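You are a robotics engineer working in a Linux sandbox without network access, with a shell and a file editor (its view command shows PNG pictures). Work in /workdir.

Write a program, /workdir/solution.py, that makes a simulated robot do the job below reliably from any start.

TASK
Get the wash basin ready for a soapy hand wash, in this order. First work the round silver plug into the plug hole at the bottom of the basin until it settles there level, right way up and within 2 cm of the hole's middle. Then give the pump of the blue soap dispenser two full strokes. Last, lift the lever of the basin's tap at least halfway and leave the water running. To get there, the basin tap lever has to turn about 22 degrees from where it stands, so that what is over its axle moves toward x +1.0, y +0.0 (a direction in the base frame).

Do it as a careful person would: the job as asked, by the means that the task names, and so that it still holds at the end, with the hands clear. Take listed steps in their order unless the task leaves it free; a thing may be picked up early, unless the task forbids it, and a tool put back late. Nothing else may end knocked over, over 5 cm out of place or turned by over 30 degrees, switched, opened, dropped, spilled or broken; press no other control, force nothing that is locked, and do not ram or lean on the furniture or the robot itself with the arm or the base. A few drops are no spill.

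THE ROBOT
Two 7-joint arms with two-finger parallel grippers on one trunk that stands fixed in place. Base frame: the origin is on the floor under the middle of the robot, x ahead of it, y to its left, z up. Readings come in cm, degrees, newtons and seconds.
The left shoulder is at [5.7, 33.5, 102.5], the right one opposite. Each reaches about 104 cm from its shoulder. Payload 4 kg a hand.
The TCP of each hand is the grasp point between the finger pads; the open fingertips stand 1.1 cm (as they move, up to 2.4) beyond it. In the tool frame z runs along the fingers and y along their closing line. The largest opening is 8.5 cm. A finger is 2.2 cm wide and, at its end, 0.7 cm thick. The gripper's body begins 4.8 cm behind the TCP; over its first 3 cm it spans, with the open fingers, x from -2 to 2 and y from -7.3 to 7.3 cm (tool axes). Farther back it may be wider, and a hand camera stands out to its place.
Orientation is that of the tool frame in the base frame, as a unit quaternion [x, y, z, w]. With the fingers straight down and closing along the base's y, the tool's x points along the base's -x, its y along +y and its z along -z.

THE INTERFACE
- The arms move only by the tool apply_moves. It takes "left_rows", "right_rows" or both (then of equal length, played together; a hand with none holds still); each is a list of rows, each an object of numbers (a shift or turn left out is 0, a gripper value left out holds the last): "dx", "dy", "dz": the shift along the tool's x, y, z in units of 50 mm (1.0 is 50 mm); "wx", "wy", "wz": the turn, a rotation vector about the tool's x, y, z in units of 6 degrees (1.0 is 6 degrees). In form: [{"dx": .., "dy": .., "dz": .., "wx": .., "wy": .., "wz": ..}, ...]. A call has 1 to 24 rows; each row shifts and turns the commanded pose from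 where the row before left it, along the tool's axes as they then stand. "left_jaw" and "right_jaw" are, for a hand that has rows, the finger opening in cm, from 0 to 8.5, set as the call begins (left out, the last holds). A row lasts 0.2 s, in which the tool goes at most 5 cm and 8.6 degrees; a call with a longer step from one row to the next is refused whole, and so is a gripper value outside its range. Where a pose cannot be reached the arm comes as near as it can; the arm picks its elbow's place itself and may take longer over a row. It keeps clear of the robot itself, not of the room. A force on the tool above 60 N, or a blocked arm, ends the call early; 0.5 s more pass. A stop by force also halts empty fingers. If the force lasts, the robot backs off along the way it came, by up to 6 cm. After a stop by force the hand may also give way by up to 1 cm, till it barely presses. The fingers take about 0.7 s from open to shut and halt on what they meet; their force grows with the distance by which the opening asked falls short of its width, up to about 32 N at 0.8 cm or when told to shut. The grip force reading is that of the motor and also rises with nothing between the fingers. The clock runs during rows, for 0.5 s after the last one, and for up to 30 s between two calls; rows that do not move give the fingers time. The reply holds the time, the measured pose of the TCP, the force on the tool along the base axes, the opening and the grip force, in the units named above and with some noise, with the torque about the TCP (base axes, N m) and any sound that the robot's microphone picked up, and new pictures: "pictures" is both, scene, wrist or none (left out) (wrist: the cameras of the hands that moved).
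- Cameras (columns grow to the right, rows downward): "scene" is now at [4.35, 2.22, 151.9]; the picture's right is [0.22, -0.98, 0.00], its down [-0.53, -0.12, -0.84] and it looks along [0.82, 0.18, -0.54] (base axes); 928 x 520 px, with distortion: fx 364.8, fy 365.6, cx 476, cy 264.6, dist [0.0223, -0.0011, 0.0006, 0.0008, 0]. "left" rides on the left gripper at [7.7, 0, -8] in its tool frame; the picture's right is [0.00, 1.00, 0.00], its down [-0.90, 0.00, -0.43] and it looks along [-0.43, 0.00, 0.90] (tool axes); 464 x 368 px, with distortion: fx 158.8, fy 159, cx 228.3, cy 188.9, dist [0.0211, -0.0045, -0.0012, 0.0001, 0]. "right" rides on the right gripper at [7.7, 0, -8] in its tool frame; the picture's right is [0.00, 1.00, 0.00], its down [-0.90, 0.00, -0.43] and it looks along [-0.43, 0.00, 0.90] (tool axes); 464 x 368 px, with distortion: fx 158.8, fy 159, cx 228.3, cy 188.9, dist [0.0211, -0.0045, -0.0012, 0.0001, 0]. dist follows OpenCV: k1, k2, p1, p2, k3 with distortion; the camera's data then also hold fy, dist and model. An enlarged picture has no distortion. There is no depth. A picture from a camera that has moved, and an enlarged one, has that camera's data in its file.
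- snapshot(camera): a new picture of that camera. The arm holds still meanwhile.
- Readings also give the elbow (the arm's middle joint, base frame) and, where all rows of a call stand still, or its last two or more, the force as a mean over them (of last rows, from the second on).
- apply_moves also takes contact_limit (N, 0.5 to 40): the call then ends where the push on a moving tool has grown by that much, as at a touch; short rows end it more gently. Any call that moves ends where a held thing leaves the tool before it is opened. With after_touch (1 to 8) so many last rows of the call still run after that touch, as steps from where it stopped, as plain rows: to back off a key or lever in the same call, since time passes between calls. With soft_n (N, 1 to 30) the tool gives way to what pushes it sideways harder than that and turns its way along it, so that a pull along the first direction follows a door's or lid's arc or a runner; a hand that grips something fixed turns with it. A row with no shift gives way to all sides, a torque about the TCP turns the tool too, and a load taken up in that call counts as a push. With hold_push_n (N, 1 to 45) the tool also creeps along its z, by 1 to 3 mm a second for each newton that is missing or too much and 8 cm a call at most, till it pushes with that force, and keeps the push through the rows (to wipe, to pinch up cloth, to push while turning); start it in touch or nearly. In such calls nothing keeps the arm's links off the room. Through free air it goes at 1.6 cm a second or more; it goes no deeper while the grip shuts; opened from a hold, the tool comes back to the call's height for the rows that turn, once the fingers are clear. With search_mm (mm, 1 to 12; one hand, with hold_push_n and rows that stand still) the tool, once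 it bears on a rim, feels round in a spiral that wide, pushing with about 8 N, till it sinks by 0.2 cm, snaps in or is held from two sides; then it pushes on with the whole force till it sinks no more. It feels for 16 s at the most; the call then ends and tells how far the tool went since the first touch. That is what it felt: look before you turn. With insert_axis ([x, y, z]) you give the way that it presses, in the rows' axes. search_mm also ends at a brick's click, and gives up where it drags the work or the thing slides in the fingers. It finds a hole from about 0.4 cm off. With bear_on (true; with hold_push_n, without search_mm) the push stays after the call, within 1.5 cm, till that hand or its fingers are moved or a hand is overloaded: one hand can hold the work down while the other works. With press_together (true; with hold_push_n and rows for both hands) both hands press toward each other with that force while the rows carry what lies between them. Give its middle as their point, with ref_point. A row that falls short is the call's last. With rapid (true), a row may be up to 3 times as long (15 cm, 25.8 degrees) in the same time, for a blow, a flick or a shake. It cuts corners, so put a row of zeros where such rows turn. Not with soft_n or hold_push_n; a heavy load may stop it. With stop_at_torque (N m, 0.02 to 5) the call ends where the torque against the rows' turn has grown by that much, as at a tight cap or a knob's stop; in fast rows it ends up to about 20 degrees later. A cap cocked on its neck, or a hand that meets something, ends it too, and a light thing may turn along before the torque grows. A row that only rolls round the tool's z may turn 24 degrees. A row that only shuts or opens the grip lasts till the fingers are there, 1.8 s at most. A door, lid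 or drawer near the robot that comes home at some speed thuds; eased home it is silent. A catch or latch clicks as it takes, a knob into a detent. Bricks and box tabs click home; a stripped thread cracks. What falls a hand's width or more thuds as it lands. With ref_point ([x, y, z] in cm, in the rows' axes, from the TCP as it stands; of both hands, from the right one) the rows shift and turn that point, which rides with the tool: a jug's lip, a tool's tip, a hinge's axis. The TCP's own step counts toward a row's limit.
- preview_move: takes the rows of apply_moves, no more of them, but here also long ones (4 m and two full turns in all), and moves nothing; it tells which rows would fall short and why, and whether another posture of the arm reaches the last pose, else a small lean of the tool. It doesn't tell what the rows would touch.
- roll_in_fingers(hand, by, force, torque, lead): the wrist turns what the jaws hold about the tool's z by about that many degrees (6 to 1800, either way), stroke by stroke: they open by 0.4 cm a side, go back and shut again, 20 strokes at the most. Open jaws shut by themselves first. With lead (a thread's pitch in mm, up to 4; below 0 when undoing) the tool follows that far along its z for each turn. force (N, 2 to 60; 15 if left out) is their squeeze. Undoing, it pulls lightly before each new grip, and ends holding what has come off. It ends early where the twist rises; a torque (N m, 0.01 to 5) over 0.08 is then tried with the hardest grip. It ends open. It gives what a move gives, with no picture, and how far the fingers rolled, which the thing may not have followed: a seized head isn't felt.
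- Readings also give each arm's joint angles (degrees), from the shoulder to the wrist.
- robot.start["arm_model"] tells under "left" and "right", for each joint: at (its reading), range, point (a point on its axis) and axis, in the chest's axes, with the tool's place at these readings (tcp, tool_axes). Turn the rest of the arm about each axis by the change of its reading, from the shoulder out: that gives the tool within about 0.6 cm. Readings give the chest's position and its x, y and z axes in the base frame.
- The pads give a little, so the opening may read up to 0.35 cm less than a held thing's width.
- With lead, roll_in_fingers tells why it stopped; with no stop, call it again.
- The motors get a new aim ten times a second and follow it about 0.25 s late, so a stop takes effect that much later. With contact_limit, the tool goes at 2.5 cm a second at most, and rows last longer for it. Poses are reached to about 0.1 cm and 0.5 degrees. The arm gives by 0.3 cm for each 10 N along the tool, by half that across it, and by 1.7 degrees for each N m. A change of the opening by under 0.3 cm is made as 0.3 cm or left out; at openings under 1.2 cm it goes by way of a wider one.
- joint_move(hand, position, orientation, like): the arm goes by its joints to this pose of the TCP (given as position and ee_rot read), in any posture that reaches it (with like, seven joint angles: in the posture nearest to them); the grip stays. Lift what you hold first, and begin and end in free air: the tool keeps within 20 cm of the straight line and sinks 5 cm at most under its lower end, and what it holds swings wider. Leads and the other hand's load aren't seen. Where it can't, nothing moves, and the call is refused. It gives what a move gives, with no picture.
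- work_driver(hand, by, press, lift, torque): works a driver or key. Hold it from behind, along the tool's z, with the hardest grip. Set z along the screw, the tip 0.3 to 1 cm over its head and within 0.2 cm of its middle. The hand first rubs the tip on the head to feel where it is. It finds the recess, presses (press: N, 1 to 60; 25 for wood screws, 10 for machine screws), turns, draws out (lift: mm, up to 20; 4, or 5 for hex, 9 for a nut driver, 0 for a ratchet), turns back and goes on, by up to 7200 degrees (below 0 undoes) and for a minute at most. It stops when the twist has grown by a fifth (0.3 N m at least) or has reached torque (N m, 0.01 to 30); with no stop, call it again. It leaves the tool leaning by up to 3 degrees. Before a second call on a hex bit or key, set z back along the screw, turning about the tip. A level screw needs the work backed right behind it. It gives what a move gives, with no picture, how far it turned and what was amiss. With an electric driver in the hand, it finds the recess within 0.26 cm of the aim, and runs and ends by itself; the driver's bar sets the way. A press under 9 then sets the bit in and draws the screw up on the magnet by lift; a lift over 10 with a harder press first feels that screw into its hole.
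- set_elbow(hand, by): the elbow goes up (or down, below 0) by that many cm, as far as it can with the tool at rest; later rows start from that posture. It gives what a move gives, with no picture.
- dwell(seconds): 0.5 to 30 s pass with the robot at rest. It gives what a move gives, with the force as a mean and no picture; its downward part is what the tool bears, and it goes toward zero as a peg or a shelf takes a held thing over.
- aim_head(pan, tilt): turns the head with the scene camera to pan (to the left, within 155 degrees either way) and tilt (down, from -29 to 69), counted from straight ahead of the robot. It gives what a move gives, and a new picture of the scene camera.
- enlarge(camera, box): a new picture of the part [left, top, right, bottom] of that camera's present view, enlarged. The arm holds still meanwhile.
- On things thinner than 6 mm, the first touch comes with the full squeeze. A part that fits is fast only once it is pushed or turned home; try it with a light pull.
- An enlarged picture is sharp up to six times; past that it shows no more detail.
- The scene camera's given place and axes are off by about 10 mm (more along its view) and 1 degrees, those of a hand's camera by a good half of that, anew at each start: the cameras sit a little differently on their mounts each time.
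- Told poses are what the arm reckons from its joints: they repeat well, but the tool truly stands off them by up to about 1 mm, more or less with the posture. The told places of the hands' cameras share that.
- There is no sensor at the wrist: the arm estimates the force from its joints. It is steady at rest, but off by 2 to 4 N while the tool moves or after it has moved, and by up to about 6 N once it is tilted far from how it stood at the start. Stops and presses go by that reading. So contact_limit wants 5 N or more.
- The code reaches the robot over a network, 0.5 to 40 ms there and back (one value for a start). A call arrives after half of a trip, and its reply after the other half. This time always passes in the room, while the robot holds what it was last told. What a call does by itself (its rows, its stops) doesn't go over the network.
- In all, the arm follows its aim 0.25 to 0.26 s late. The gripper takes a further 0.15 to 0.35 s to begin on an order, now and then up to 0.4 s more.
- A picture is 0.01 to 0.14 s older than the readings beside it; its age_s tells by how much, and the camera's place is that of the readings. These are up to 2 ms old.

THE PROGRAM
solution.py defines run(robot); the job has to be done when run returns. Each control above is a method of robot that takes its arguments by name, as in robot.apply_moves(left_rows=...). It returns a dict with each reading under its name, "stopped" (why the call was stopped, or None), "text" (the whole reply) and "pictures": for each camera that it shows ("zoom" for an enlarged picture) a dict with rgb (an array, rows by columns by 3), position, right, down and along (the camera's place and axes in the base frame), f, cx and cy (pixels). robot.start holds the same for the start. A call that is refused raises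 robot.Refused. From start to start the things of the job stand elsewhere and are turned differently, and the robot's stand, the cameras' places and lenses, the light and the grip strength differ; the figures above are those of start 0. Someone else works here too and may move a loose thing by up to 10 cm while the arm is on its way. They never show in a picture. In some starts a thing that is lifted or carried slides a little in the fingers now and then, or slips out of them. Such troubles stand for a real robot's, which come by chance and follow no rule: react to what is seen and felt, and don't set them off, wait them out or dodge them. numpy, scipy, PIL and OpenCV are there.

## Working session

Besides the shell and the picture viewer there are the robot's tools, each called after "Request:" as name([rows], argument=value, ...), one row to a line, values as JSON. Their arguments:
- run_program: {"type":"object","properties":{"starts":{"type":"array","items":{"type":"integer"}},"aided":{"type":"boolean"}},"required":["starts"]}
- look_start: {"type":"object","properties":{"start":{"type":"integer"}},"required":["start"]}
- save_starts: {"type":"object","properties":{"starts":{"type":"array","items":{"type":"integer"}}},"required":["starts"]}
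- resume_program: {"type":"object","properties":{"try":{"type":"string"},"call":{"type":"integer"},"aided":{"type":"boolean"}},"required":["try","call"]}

Start 0 reads:
t: 0.0
left_position: [31.14, 57.33, 122.41]
left_ee_rot: [0.0, 1.0, 0.0, 0.0]
left_ft_force: [0.0, 0.0, 0.0]
left_wrist_torque: [0.0, 0.0, 0.0]
left_finger_gap: 8.51
left_grasp_force: 0.1
left_joint angles: [-29.1, 6.4, 18.3, 67.0, -2.1, 106.9, -133.3]
left_elbow: [10.0, 35.89, 144.31]
right_position: [35.74, -11.72, 122.41]
right_ee_rot: [0.0, 1.0, 0.0, 0.0]
right_ft_force: [0.0, 0.0, 0.0]
right_wrist_torque: [0.0, 0.0, 0.0]
right_finger_gap: 8.51
right_grasp_force: 0.0
right_joint angles: [35.0, 9.0, -0.5, 63.8, 0.1, 107.2, 144.6]
right_elbow: [11.68, -29.7, 143.99]
chest position: [-0.01, -0.01, 102.49]
chest axes: [[1.0, -0.0004, 0.0], [0.0004, 1.0, 0.0], [0.0, 0.0, 1.0]]
head pan, tilt: [12.6, 32.7]
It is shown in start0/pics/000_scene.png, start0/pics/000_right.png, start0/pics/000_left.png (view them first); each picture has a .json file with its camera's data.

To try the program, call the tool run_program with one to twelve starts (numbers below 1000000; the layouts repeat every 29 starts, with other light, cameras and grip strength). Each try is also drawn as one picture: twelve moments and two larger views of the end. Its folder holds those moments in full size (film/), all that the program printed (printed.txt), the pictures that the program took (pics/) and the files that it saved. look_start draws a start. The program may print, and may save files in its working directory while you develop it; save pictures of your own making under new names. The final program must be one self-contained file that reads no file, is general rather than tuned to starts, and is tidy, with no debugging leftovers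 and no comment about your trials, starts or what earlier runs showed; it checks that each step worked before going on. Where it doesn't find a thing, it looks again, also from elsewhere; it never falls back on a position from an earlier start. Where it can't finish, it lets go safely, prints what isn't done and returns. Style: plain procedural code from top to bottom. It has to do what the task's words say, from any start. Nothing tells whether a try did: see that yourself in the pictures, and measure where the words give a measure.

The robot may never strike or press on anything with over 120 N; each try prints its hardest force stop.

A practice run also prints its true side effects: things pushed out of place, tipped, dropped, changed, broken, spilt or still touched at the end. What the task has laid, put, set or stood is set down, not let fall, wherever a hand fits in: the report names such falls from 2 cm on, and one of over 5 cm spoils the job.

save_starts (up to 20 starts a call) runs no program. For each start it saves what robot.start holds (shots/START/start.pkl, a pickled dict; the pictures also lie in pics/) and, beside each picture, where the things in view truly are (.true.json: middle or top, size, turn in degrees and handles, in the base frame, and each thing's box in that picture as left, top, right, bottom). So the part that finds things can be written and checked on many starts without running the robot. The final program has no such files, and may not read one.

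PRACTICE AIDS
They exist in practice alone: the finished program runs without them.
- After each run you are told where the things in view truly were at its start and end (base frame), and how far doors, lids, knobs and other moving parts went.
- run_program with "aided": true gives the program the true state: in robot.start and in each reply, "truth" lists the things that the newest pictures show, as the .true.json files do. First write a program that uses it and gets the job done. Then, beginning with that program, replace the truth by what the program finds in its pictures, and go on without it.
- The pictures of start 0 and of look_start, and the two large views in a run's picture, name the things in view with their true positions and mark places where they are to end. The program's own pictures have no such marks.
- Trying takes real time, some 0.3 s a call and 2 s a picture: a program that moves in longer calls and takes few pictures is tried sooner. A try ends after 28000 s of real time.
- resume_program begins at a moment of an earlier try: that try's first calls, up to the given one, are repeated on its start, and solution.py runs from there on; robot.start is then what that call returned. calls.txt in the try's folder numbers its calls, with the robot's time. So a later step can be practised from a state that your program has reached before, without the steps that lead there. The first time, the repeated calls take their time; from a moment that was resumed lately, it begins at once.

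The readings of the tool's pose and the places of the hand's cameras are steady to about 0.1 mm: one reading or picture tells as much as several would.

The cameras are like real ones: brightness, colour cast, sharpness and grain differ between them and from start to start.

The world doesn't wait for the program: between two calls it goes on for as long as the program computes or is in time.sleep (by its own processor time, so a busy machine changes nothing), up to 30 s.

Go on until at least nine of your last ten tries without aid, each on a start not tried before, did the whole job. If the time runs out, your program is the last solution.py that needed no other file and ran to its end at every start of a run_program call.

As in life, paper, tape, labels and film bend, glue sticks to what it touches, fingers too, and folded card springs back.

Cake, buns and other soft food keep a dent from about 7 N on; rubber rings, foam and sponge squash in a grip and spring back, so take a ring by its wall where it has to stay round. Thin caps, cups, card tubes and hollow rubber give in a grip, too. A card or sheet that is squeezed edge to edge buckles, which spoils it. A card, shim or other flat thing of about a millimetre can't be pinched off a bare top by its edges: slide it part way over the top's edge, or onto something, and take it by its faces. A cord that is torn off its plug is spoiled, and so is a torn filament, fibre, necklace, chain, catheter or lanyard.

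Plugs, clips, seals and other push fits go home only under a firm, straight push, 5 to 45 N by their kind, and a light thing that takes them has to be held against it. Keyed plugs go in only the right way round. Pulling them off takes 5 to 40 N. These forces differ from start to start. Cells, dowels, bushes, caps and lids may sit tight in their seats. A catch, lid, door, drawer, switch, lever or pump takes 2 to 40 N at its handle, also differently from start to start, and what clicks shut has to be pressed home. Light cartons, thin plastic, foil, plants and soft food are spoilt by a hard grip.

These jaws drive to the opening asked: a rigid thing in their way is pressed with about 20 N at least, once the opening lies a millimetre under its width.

```bash
cd /workdir; ls -laR . | head -50; cat start0/pics/*.json; nproc; free -g; python3 -c "import cv2, scipy, numpy; print(cv2.__version__, scipy.__version__, numpy.__version__)"; pip list 2>/dev/null
```

```text
.:
total 16
drwxr-xr-x  4 agent agent 4096 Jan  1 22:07 .
drwxr-xr-x 22 root  root  4096 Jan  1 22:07 ..
drwxr-xr-x  2 agent agent 4096 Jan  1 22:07 pics
drwxr-xr-x  3 agent agent 4096 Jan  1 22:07 start0

./pics:
total 8
drwxr-xr-x 2 agent agent 4096 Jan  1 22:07 .
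drwxr-xr-x 4 agent agent 4096 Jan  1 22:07 ..

./start0:
total 12
drwxr-xr-x 3 agent agent 4096 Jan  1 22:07 .
drwxr-xr-x 4 agent agent 4096 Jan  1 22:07 ..
drwxr-xr-x 2 agent agent 4096 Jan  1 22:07 pics

./start0/pics:
total 1244
drwxr-xr-x 2 agent agent   4096 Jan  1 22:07 .
drwxr-xr-x 3 agent agent   4096 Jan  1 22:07 ..
-rw-r--r-- 1 agent agent    270 Jan  1  1970 000_left.json
-rw-r--r-- 1 agent agent 253754 Jan  1  1970 000_left.png
-rw-r--r-- 1 agent agent    269 Jan  1  1970 000_right.json
-rw-r--r-- 1 agent agent 251891 Jan  1  1970 000_right.png
-rw-r--r-- 1 agent agent    270 Jan  1  1970 000_scene.json
-rw-r--r-- 1 agent agent 741845 Jan  1  1970 000_scene.png
{"position": [23.24, 57.26, 130.33], "right": [-0.0003, 1.0, 0.0003], "down": [0.903, 0.0001, 0.4295], "along": [0.4295, 0.0004, -0.903], "f": 158.8, "cx": 228.3, "cy": 188.9, "fy": 159.0, "dist": [0.0211, -0.0045, -0.0012, 0.0001, 0], "model": "radial", "age_s": 0.037}{"position": [28.09, -11.66, 130.4], "right": [-0.0002, 1.0, 0.0003], "down": [0.9029, 0.0, 0.4297], "along": [0.4297, 0.0004, -0.9029], "f": 158.8, "cx": 228.3, "cy": 188.9, "fy": 159.0, "dist": [0.0211, -0.0045, -0.0012, 0.0001, 0], "model": "radial", "age_s": 0.049}{"position": [4.35, 2.22, 151.9], "right": [0.2176, -0.976, 0.0], "down": [-0.5274, -0.1176, -0.8414], "along": [0.8212, 0.1831, -0.5404], "f": 364.8, "cx": 476.0, "cy": 264.6, "fy": 365.6, "dist": [0.0223, -0.0011, 0.0006, 0.0008, 0], "model": "radial", "age_s": 0.044}2
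               total        used        free      shared  buff/cache   available
Mem:               3           0           3           0           0           3
Swap:              0           0           0
4.12.0 1.16.1 2.3.5
```

View /workdir/start0/pics/000_scene.png

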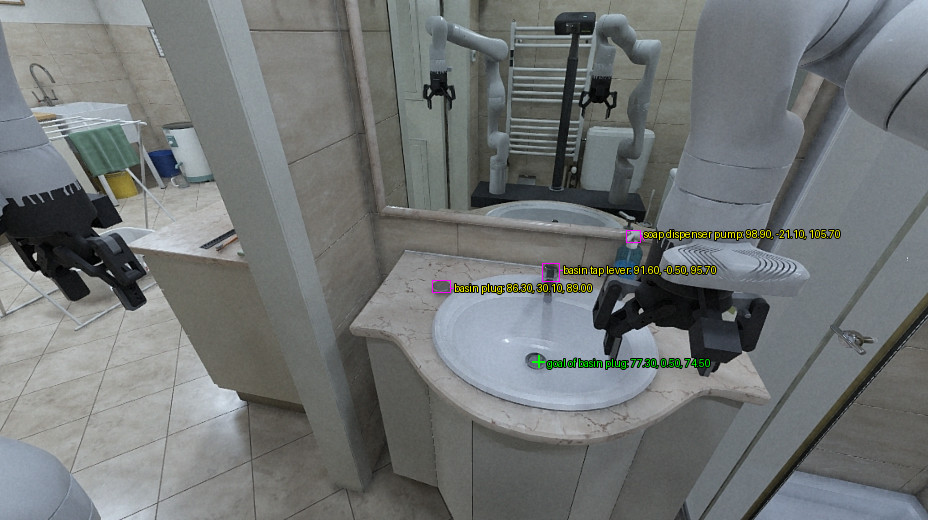

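View /workdir/start0/pics/000_right.png

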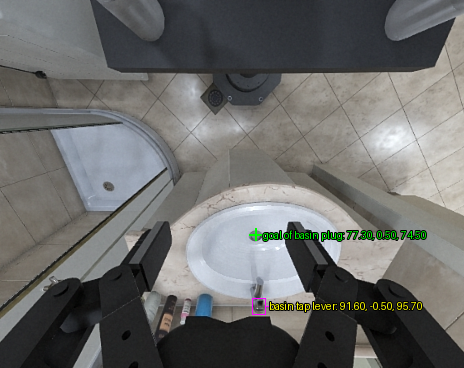

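View /workdir/start0/pics/000_left.png

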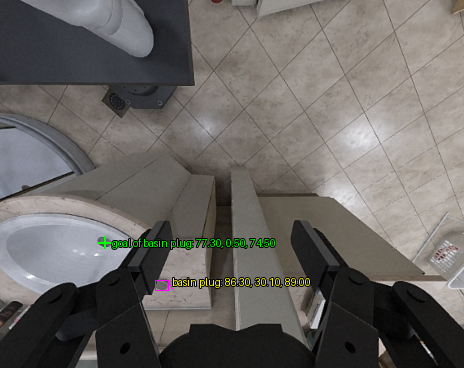

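Request:
save_starts(starts=[0,1,2,3,4,5,6,7,8,9,10,11,12,13,14])

```text
shots/0: start.pkl, pics/000_scene.true.json, pics/000_right.true.json, pics/000_left.true.json
shots/1: start.pkl, pics/000_scene.true.json, pics/000_right.true.json, pics/000_left.true.json
shots/2: start.pkl, pics/000_scene.true.json, pics/000_right.true.json, pics/000_left.true.json
shots/3: start.pkl, pics/000_scene.true.json, pics/000_right.true.json, pics/000_left.true.json
shots/4: start.pkl, pics/000_scene.true.json, pics/000_right.true.json, pics/000_left.true.json
shots/5: start.pkl, pics/000_scene.true.json, pics/000_right.true.json, pics/000_left.true.json
shots/6: start.pkl, pics/000_scene.true.json, pics/000_right.true.json, pics/000_left.true.json
shots/7: start.pkl, pics/000_scene.true.json, pics/000_right.true.json, pics/000_left.true.json
shots/8: start.pkl, pics/000_scene.true.json, pics/000_right.true.json, pics/000_left.true.json
shots/9: start.pkl, pics/000_scene.true.json, pics/000_right.true.json, pics/000_left.true.json
shots/10: start.pkl, pics/000_scene.true.json, pics/000_right.true.json, pics/000_left.true.json
shots/11: start.pkl, pics/000_scene.true.json, pics/000_right.true.json, pics/000_left.true.json
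shots/12: start.pkl, pics/000_scene.true.json, pics/000_right.true.json, pics/000_left.true.json
shots/13: start.pkl, pics/000_scene.true.json, pics/000_right.true.json, pics/000_left.true.json
shots/14: start.pkl, pics/000_scene.true.json, pics/000_right.true.json, pics/000_left.true.json
```

Request:
look_start(start=1)

```text
t: 0.0
left_position: [31.66, 56.8, 122.4]
left_ee_rot: [0.0, 1.0, 0.0, 0.0]
left_ft_force: [0.0, 0.0, 0.0]
left_wrist_torque: [0.0, 0.0, 0.0]
left_finger_gap: 8.53
left_grasp_force: 0.0
left_joint angles: [-25.4, 6.5, 21.3, 67.1, -2.4, 106.9, -134.1]
left_elbow: [10.21, 35.71, 144.3]
right_position: [35.77, -11.6, 122.46]
right_ee_rot: [0.0, 1.0, 0.001, 0.001]
right_ft_force: [0.0, 0.0, 0.0]
right_wrist_torque: [0.0, 0.0, 0.0]
right_finger_gap: 8.53
right_grasp_force: 0.0
right_joint angles: [33.7, 9.1, -2.4, 63.5, 0.4, 107.2, 144.1]
right_elbow: [11.81, -29.79, 143.99]
chest position: [0.02, 0.01, 102.48]
chest axes: [[1.0, -0.0004, 0.0], [0.0004, 1.0, 0.0], [0.0, 0.0, 1.0]]
head pan, tilt: [6.5, 24.2]
pictures: runs/002_start1/pics/000_scene.png, runs/002_start1/pics/000_right.png, runs/002_start1/pics/000_left.png
```

Request:
save_starts(starts=[15,16,17,18,19,20,21,22,23,24,25,26,27,28])

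```text
shots/15: start.pkl, pics/000_scene.true.json, pics/000_right.true.json, pics/000_left.true.json
shots/16: start.pkl, pics/000_scene.true.json, pics/000_right.true.json, pics/000_left.true.json
shots/17: start.pkl, pics/000_scene.true.json, pics/000_right.true.json, pics/000_left.true.json
shots/18: start.pkl, pics/000_scene.true.json, pics/000_right.true.json, pics/000_left.true.json
shots/19: start.pkl, pics/000_scene.true.json, pics/000_right.true.json, pics/000_left.true.json
shots/20: start.pkl, pics/000_scene.true.json, pics/000_right.true.json, pics/000_left.true.json
shots/21: start.pkl, pics/000_scene.true.json, pics/000_right.true.json, pics/000_left.true.json
shots/22: start.pkl, pics/000_scene.true.json, pics/000_right.true.json, pics/000_left.true.json
shots/23: start.pkl, pics/000_scene.true.json, pics/000_right.true.json, pics/000_left.true.json
shots/24: start.pkl, pics/000_scene.true.json, pics/000_right.true.json, pics/000_left.true.json
shots/25: start.pkl, pics/000_scene.true.json, pics/000_right.true.json, pics/000_left.true.json
shots/26: start.pkl, pics/000_scene.true.json, pics/000_right.true.json, pics/000_left.true.json
shots/27: start.pkl, pics/000_scene.true.json, pics/000_right.true.json, pics/000_left.true.json
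shots/28: start.pkl, pics/000_scene.true.json, pics/000_right.true.json, pics/000_left.true.json
```

```bash
cd /workdir; ls; ls shots/0 shots/0/pics; cat shots/0/pics/000_scene.true.json; echo; cat shots/1/pics/000_scene.true.json; python3 -c "
import pickle
d=pickle.load(open('shots/0/start.pkl','rb'))
for k,v in d.items():
    if k=='pictures':
        for c,p in v.items():
            print(c,{a:(b if a!='rgb' else b.shape) for a,b in p.items()})
    else: print(k,':',v)
"
```

```text
pics
runs
shots
start0
shots/0:
pics
start.pkl

shots/0/pics:
000_left.json
000_left.png
000_left.true.json
000_right.json
000_right.png
000_right.true.json
000_scene.json
000_scene.png
000_scene.true.json
{"time_s": 0.0, "things": [{"name": "basin plug", "centre": [86.3, 30.1, 89.0], "size": [5.4, 5.4, 2.0], "yaw": 100.0, "tilt": 0, "foot_top_z": [88.0, 90.0], "box": [432, 280, 450, 292]}, {"name": "soap dispenser pump", "centre": [98.9, -21.1, 105.7], "handles": [[99.8, -21.6, 106.3]], "moves": "slides", "axis": [0.0, 0.0, -1.0], "now": -0.0, "shut_open": [0.0, 1.4], "box": [626, 230, 640, 242]}, {"name": "basin tap lever", "centre": [91.6, -0.5, 95.7], "handles": [[87.8, -0.5, 96.4]], "moves": "turns", "axis": [0.0, 1.0, 0.0], "pivot": [93.5, -0.5, 94.9], "now": -0.0, "shut_open": [0.0, 28.0], "box": [542, 263, 559, 281]}]}
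{"time_s": 0.0, "things": [{"name": "basin plug", "centre": [80.5, 39.8, 89.0], "size": [5.4, 5.4, 2.0], "yaw": 56.0, "tilt": 0, "foot_top_z": [88.0, 90.0], "box": [376, 337, 394, 349]}, {"name": "soap dispenser pump", "centre": [97.2, -22.7, 105.7], "handles": [[98.1, -23.2, 106.3]], "moves": "slides", "axis": [0.0, 0.0, -1.0], "now": -0.0, "shut_open": [0.0, 1.4], "box": [581, 278, 592, 287]}, {"name": "basin tap lever", "centre": [91.6, -5.5, 95.7], "handles": [[87.8, -5.5, 96.4]], "moves": "turns", "axis": [0.0, 1.0, 0.0], "pivot": [93.5, -5.5, 94.9], "now": -0.0, "shut_open": [0.0, 28.0], "box": [523, 308, 538, 324]}]}stopped : None
text : t: 0.0
left_position: [31.14, 57.33, 122.41]
left_ee_rot: [0.0, 1.0, 0.0, 0.0]
left_ft_force: [0.0, 0.0, 0.0]
left_wrist_torque: [0.0, 0.0, 0.0]
left_finger_gap: 8.51
left_grasp_force: 0.1
left_joint angles: [-29.1, 6.4, 18.3, 67.0, -2.1, 106.9, -133.3]
left_elbow: [10.0, 35.89, 144.31]
right_position: [35.74, -11.72, 122.41]
right_ee_rot: [0.0, 1.0, 0.0, 0.0]
right_ft_force: [0.0, 0.0, 0.0]
right_wrist_torque: [0.0, 0.0, 0.0]
right_finger_gap: 8.51
right_grasp_force: 0.0
right_joint angles: [35.0, 9.0, -0.5, 63.8, 0.1, 107.2, 144.6]
right_elbow: [11.68, -29.7, 143.99]
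chest position: [-0.01, -0.01, 102.49]
chest axes: [[1.0, -0.0004, 0.0], [0.0004, 1.0, 0.0], [0.0, 0.0, 1.0]]
head pan, tilt: [12.6, 32.7]
t : 0.0
left_position : [31.14, 57.33, 122.41]
left_ee_rot : [0.0, 1.0, 0.0, 0.0]
left_ft_force : [0.0, 0.0, 0.0]
left_wrist_torque : [0.0, 0.0, 0.0]
left_finger_gap : 8.51
left_grasp_force : 0.1
left_joint angles : [-29.1, 6.4, 18.3, 67.0, -2.1, 106.9, -133.3]
left_elbow : [10.0, 35.89, 144.31]
right_position : [35.74, -11.72, 122.41]
right_ee_rot : [0.0, 1.0, 0.0, 0.0]
right_ft_force : [0.0, 0.0, 0.0]
right_wrist_torque : [0.0, 0.0, 0.0]
right_finger_gap : 8.51
right_grasp_force : 0.0
right_joint angles : [35.0, 9.0, -0.5, 63.8, 0.1, 107.2, 144.6]
right_elbow : [11.68, -29.7, 143.99]
chest position : [-0.01, -0.01, 102.49]
chest axes : [[1.0, -0.0004, 0.0], [0.0004, 1.0, 0.0], [0.0, 0.0, 1.0]]
head pan, tilt : [12.6, 32.7]
scene {'position': array([  4.35,   2.22, 151.9 ]), 'right': array([ 0.2176, -0.976 ,  0.    ]), 'down': array([-0.5274, -0.1176, -0.8414]), 'along': array([ 0.8212,  0.1831, -0.5404]), 'f': 364.8, 'cx': 476.0, 'cy': 264.6, 'fy': 365.6, 'dist': array([ 0.0223, -0.0011,  0.0006,  0.0008,  0.    ]), 'model': 'radial', 'age_s': 0.044, 'rgb': (520, 928, 3)}
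right {'position': array([ 28.09, -11.66, 130.4 ]), 'right': array([-2.e-04,  1.e+00,  3.e-04]), 'down': array([0.9029, 0.    , 0.4297]), 'along': array([ 4.297e-01,  4.000e-04, -9.029e-01]), 'f': 158.8, 'cx': 228.3, 'cy': 188.9, 'fy': 159.0, 'dist': array([ 0.0211, -0.0045, -0.0012,  0.0001,  0.    ]), 'model': 'radial', 'age_s': 0.049, 'rgb': (368, 464, 3)}
left {'position': array([ 23.24,  57.26, 130.33]), 'right': array([-3.e-04,  1.e+00,  3.e-04]), 'down': array([9.030e-01, 1.000e-04, 4.295e-01]), 'along': array([ 4.295e-01,  4.000e-04, -9.030e-01]), 'f': 158.8, 'cx': 228.3, 'cy': 188.9, 'fy': 159.0, 'dist': array([ 0.0211, -0.0045, -0.0012,  0.0001,  0.    ]), 'model': 'radial', 'age_s': 0.037, 'rgb': (368, 464, 3)}
arm_model : {'left': {'at': [-29.12, 6.41, 18.32, 67.01, -2.09, 106.88, -133.33], 'range': [[-175.0, 175.0], [-126.0, 126.0], [-175.0, 175.0], [2.0, 145.0], [-175.0, 175.0], [-117.0, 117.0], [-175.0, 175.0]], 'point': [[6.0, 33.0, -12.84], [5.74, 33.47, 0.0], [7.48, 35.17, 20.91], [10.0, 35.88, 41.79], [24.14, 49.97, 47.82], [31.1, 57.34, 50.9], [31.12, 57.33, 34.16]], 'axis': [[0.0, 0.0, -1.0], [-0.4866, 0.8736, 0.0], [0.0976, 0.0543, 0.9937], [-0.7349, 0.6773, 0.0351], [0.656, 0.6966, 0.2905], [-0.7281, 0.6855, 0.0002], [-0.0001, 0.0002, -1.0]], 'slides': [False, False, False, False, False, False, False], 'tcp': [31.11, 57.33, 19.95], 'tool_axes': [[-1.0, -0.001, 0.0001], [-0.001, 1.0, 0.0002], [-0.0001, 0.0002, -1.0]]}, 'right': {'at': [35.01, 8.95, -0.5, 63.83, 0.08, 107.21, 144.58], 'range': [[-175.0, 175.0], [-126.0, 126.0], [-175.0, 175.0], [2.0, 145.0], [-175.0, 175.0], [-117.0, 117.0], [-175.0, 175.0]], 'point': [[6.0, -33.0, -12.84], [6.31, -33.44, 0.0], [9.36, -32.08, 20.78], [11.67, -29.69, 41.56], [27.51, -17.61, 47.74], [35.74, -11.73, 50.87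], [35.73, -11.71, 34.13]], 'axis': [[0.0, 0.0, 1.0], [-0.5737, 0.8191, 0.0], [-0.1274, -0.0893, -0.9878], [-0.5808, 0.8141, 0.0014], [-0.7778, -0.5544, -0.296], [-0.5804, 0.8143, 0.0], [-0.0001, -0.0001, 1.0]], 'slides': [False, False, False, False, False, False, False], 'tcp': [35.73, -11.71, 19.92], 'tool_axes': [[-1.0, -0.001, -0.0001], [-0.001, 1.0, 0.0001], [0.0001, 0.0001, -1.0]]}}
```

View /workdir/runs/002_start1/pics/000_scene.png

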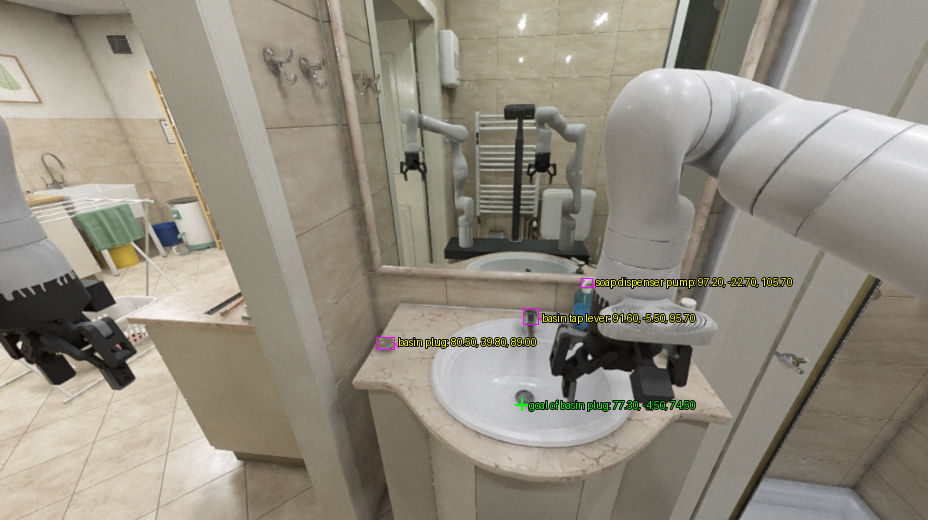

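```bash
cd /workdir; python3 -c "
import json,pickle
for s in range(29):
    T={}
    for c in ['scene','right','left']:
        for t in json.load(open(f'shots/{s}/pics/000_{c}.true.json'))['things']:
            T.setdefault(t['name'],t)
    d=pickle.load(open(f'shots/{s}/start.pkl','rb'))
    p=T.get('basin plug',{}); u=T.get('soap dispenser pump',{}); l=T.get('basin tap lever',{})
    print(s,'plug',p.get('centre'),p.get('size'),'pump',u.get('centre'),u.get('handles'),u.get('shut_open'),'lev',l.get('pivot'),l.get('handles'),l.get('axis'),l.get('now'),l.get('shut_open'),[k for k in T if k not in ('basin plug','soap dispenser pump','basin tap lever')], d['head pan, tilt'], d['left_position'], d['right_position'])
"
python3 -c "
import cv2,numpy as np
ims=[cv2.imread(f'/workdir/shots/{s}/pics/000_scene.png') for s in range(29)]
for k in range(3):
    sub=ims[k*12:k*12+12]
    while len(sub)<12: sub.append(np.zeros_like(ims[0]))
    sub=[cv2.resize(i,(619,347),interpolation=cv2.INTER_AREA) for i in sub]
    cv2.imwrite(f'/workdir/pics/sheet{k}.png',np.vstack([np.hstack(sub[r*3:r*3+3]) for r in range(4)]))
"
```

```text
0 plug [86.3, 30.1, 89.0] [5.4, 5.4, 2.0] pump [98.9, -21.1, 105.7] [[99.8, -21.6, 106.3]] [0.0, 1.4] lev [93.5, -0.5, 94.9] [[87.8, -0.5, 96.4]] [0.0, 1.0, 0.0] -0.0 [0.0, 28.0] [] [12.6, 32.7] [31.14, 57.33, 122.41] [35.74, -11.72, 122.41]
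1 plug [80.5, 39.8, 89.0] [5.4, 5.4, 2.0] pump [97.2, -22.7, 105.7] [[98.1, -23.2, 106.3]] [0.0, 1.4] lev [93.5, -5.5, 94.9] [[87.8, -5.5, 96.4]] [0.0, 1.0, 0.0] -0.0 [0.0, 28.0] [] [6.5, 24.2] [31.66, 56.8, 122.4] [35.77, -11.6, 122.46]
2 plug [98.2, 34.9, 89.0] [5.4, 5.4, 2.0] pump [98.9, -30.4, 105.7] [[99.8, -30.9, 106.3]] [0.0, 1.4] lev [93.5, -10.5, 94.9] [[87.8, -10.5, 96.4]] [0.0, 1.0, 0.0] -0.0 [0.0, 28.0] [] [5.4, 40.7] [33.08, 55.2, 122.41] [34.24, -15.63, 122.43]
3 plug [88.7, 43.6, 89.0] [5.4, 5.4, 2.0] pump [98.9, -16.0, 105.7] [[99.8, -16.5, 106.3]] [0.0, 1.4] lev [93.5, 4.5, 94.9] [[87.8, 4.5, 96.4]] [0.0, 1.0, 0.0] -0.0 [0.0, 28.0] [] [18.0, 38.4] [32.14, 19.46, 122.39] [36.32, -9.64, 122.42]
4 plug [82.4, 41.2, 89.0] [5.4, 5.4, 2.0] pump [98.9, -15.2, 105.7] [[99.8, -15.7, 106.3]] [0.0, 1.4] lev [93.5, -0.5, 94.9] [[87.8, -0.5, 96.4]] [0.0, 1.0, 0.0] -0.0 [0.0, 28.0] [] [9.4, 44.6] [30.31, 58.15, 122.44] [34.44, -14.98, 122.43]
5 plug [85.3, 39.9, 89.0] [5.4, 5.4, 2.0] pump [98.9, -19.4, 105.7] [[99.8, -19.9, 106.3]] [0.0, 1.4] lev [93.5, -5.5, 94.9] [[87.8, -5.5, 96.4]] [0.0, 1.0, 0.0] -0.0 [0.0, 28.0] [] [-7.2, 30.2] [31.6, 56.9, 122.41] [33.23, -17.63, 122.39]
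6 plug [91.3, 39.9, 89.0] [5.4, 5.4, 2.0] pump [98.9, -14.3, 105.7] [[99.8, -14.8, 106.3]] [0.0, 1.4] lev [93.5, -0.5, 94.9] [[87.8, -0.5, 96.4]] [0.0, 1.0, 0.0] -0.0 [0.0, 28.0] [] [0.7, 41.6] [30.35, 58.11, 122.42] [36.05, -11.02, 125.45]
7 plug [92.5, 31.7, 89.0] [5.4, 5.4, 2.0] pump [98.9, -13.9, 105.7] [[99.8, -14.4, 106.3]] [0.0, 1.4] lev [93.5, -0.5, 94.9] [[87.8, -0.5, 96.4]] [0.0, 1.0, 0.0] -0.0 [0.0, 28.0] [] [-11.3, 41.1] [33.55, 17.04, 122.43] [36.06, -10.79, 122.37]
8 plug [81.4, 47.4, 89.0] [5.4, 5.4, 2.0] pump [98.9, -9.5, 105.7] [[99.8, -10.0, 106.3]] [0.0, 1.4] lev [93.5, 4.5, 94.9] [[87.8, 4.5, 96.4]] [0.0, 1.0, 0.0] -0.0 [0.0, 28.0] [] [-3.0, 26.0] [28.78, 59.54, 122.38] [34.98, -13.78, 122.41]
9 plug [75.2, 38.8, 89.0] [5.4, 5.4, 2.0] pump [98.9, -9.1, 105.7] [[99.8, -9.6, 106.3]] [0.0, 1.4] lev [93.5, 4.5, 94.9] [[87.8, 4.5, 96.4]] [0.0, 1.0, 0.0] -0.0 [0.0, 28.0] [] [5.4, 44.3] [29.18, 59.16, 122.39] [36.28, -9.87, 122.39]
10 plug [68.6, 38.1, 89.0] [5.4, 5.4, 2.0] pump [98.9, -14.9, 105.7] [[99.8, -15.4, 106.3]] [0.0, 1.4] lev [93.5, -0.5, 94.9] [[87.8, -0.5, 96.4]] [0.0, 1.0, 0.0] -0.0 [0.0, 28.0] [] [19.3, 32.1] [33.46, 17.25, 124.94] [35.27, -12.94, 122.35]
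11 plug [71.6, 36.6, 89.0] [5.4, 5.4, 2.0] pump [97.3, -17.7, 105.7] [[98.2, -18.2, 106.3]] [0.0, 1.4] lev [93.5, -0.5, 94.9] [[87.8, -0.5, 96.4]] [0.0, 1.0, 0.0] -0.0 [0.0, 28.0] [] [20.8, 44.5] [30.72, 57.81, 122.4] [35.5, -12.4, 122.36]
12 plug [73.2, 28.4, 89.0] [5.4, 5.4, 2.0] pump [98.9, -30.5, 105.7] [[99.8, -31.0, 106.3]] [0.0, 1.4] lev [93.5, -10.5, 94.9] [[87.8, -10.5, 96.4]] [0.0, 1.0, 0.0] -0.0 [0.0, 28.0] [] [2.3, 40.6] [35.48, 12.5, 122.41] [34.59, -14.83, 122.44]
13 plug [82.4, 42.3, 89.0] [5.4, 5.4, 2.0] pump [98.9, -10.4, 105.7] [[99.8, -10.9, 106.3]] [0.0, 1.4] lev [93.5, 4.5, 94.9] [[87.8, 4.5, 96.4]] [0.0, 1.0, 0.0] -0.0 [0.0, 28.0] [] [10.9, 41.6] [29.31, 59.13, 122.4] [35.81, -11.55, 122.39]
14 plug [84.2, 31.7, 89.0] [5.4, 5.4, 2.0] pump [98.9, -13.9, 105.7] [[99.8, -14.4, 106.3]] [0.0, 1.4] lev [93.5, -0.5, 94.9] [[87.8, -0.5, 96.4]] [0.0, 1.0, 0.0] -0.0 [0.0, 28.0] [] [3.1, 26.3] [30.69, 57.75, 122.38] [34.91, -14.02, 122.4]
15 plug [85.4, -2.4, 89.0] [5.4, 5.4, 2.0] pump [83.9, -61.5, 105.7] [[84.8, -62.0, 106.3]] [0.0, 1.4] lev [78.5, -45.5, 94.9] [[72.8, -45.5, 96.4]] [0.0, 1.0, 0.0] -0.0 [0.0, 28.0] [] [-23.4, 24.0] [39.77, 42.0, 122.4] [26.16, -37.85, 122.39]
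16 plug [85.9, 41.1, 89.0] [5.4, 5.4, 2.0] pump [98.9, -13.9, 105.7] [[99.8, -14.4, 106.3]] [0.0, 1.4] lev [93.5, -0.5, 94.9] [[87.8, -0.5, 96.4]] [0.0, 1.0, 0.0] -0.0 [0.0, 28.0] [] [16.0, 27.7] [30.42, 58.15, 122.42] [35.45, -12.57, 122.41]
17 plug [83.1, 40.1, 89.0] [5.4, 5.4, 2.0] pump [98.9, -9.4, 105.7] [[99.8, -9.9, 106.3]] [0.0, 1.4] lev [93.5, 4.5, 94.9] [[87.8, 4.5, 96.4]] [0.0, 1.0, 0.0] -0.0 [0.0, 28.0] [] [-5.5, 44.3] [29.24, 59.21, 122.39] [35.17, -13.17, 122.38]
18 plug [69.9, 49.4, 89.0] [5.4, 5.4, 2.0] pump [98.9, -9.5, 105.7] [[99.8, -10.0, 106.3]] [0.0, 1.4] lev [93.5, 4.5, 94.9] [[87.8, 4.5, 96.4]] [0.0, 1.0, 0.0] -0.0 [0.0, 28.0] [] [-0.2, 30.2] [31.09, 21.18, 124.84] [36.09, -10.5, 122.36]
19 plug [75.3, 38.6, 89.0] [5.4, 5.4, 2.0] pump [98.9, -20.8, 105.7] [[99.8, -21.3, 106.3]] [0.0, 1.4] lev [93.5, -0.5, 94.9] [[87.8, -0.5, 96.4]] [0.0, 1.0, 0.0] -0.0 [0.0, 28.0] [] [9.7, 42.7] [30.78, 57.72, 122.42] [35.99, -10.75, 122.39]
20 plug [75.1, 36.1, 89.0] [5.4, 5.4, 2.0] pump [98.9, -19.7, 105.7] [[99.8, -20.2, 106.3]] [0.0, 1.4] lev [93.5, -0.5, 94.9] [[87.8, -0.5, 96.4]] [0.0, 1.0, 0.0] -0.0 [0.0, 28.0] [] [15.4, 40.4] [30.82, 57.7, 122.41] [36.14, -10.34, 122.41]
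21 plug [91.4, 39.0, 89.0] [5.4, 5.4, 2.0] pump [98.9, -15.4, 105.7] [[99.8, -15.9, 106.3]] [0.0, 1.4] lev [93.5, -0.5, 94.9] [[87.8, -0.5, 96.4]] [0.0, 1.0, 0.0] -0.0 [0.0, 28.0] [] [18.6, 38.7] [30.56, 57.97, 122.43] [33.94, -16.24, 122.39]
22 plug [92.2, 30.0, 89.0] [5.4, 5.4, 2.0] pump [98.9, -19.5, 105.7] [[99.8, -20.0, 106.3]] [0.0, 1.4] lev [93.5, -5.5, 94.9] [[87.8, -5.5, 96.4]] [0.0, 1.0, 0.0] -0.0 [0.0, 28.0] [] [14.2, 41.4] [31.99, 56.5, 122.46] [34.46, -15.06, 122.42]
23 plug [88.7, 33.6, 89.0] [5.4, 5.4, 2.0] pump [98.9, -14.5, 105.7] [[99.8, -15.0, 106.3]] [0.0, 1.4] lev [93.5, -0.5, 94.9] [[87.8, -0.5, 96.4]] [0.0, 1.0, 0.0] -0.0 [0.0, 28.0] [] [13.9, 36.7] [30.72, 57.78, 125.52] [33.73, -16.63, 122.46]
24 plug [84.3, -1.7, 89.0] [5.4, 5.4, 2.0] pump [83.9, -58.8, 105.7] [[84.8, -59.3, 106.3]] [0.0, 1.4] lev [78.5, -45.5, 94.9] [[72.8, -45.5, 96.4]] [0.0, 1.0, 0.0] -0.0 [0.0, 28.0] [] [-11.4, 42.3] [39.68, 42.21, 122.44] [22.56, -30.11, 125.97]
25 plug [79.1, 30.6, 89.0] [5.4, 5.4, 2.0] pump [98.9, -13.7, 105.7] [[99.8, -14.2, 106.3]] [0.0, 1.4] lev [93.5, -0.5, 94.9] [[87.8, -0.5, 96.4]] [0.0, 1.0, 0.0] -0.0 [0.0, 28.0] [] [-6.1, 36.8] [35.12, 13.55, 125.35] [33.81, -16.5, 122.43]
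26 plug [77.5, 44.4, 89.0] [5.4, 5.4, 2.0] pump [98.9, -15.9, 105.7] [[99.8, -16.4, 106.3]] [0.0, 1.4] lev [93.5, 4.5, 94.9] [[87.8, 4.5, 96.4]] [0.0, 1.0, 0.0] -0.0 [0.0, 28.0] [] [10.6, 29.2] [29.42, 59.03, 122.43] [35.96, -10.97, 122.4]
27 plug [101.2, 35.4, 89.0] [5.4, 5.4, 2.0] pump [98.9, -21.1, 105.7] [[99.8, -21.6, 106.3]] [0.0, 1.4] lev [93.5, -0.5, 94.9] [[87.8, -0.5, 96.4]] [0.0, 1.0, 0.0] -0.0 [0.0, 28.0] [] [6.0, 31.8] [30.98, 57.56, 122.41] [33.46, -17.17, 122.4]
28 plug [85.3, 33.8, 89.0] [5.4, 5.4, 2.0] pump [98.9, -13.7, 105.7] [[99.8, -14.2, 106.3]] [0.0, 1.4] lev [93.5, -0.5, 94.9] [[87.8, -0.5, 96.4]] [0.0, 1.0, 0.0] -0.0 [0.0, 28.0] [] [14.0, 38.5] [30.74, 57.83, 122.38] [36.02, -10.79, 122.42]
```

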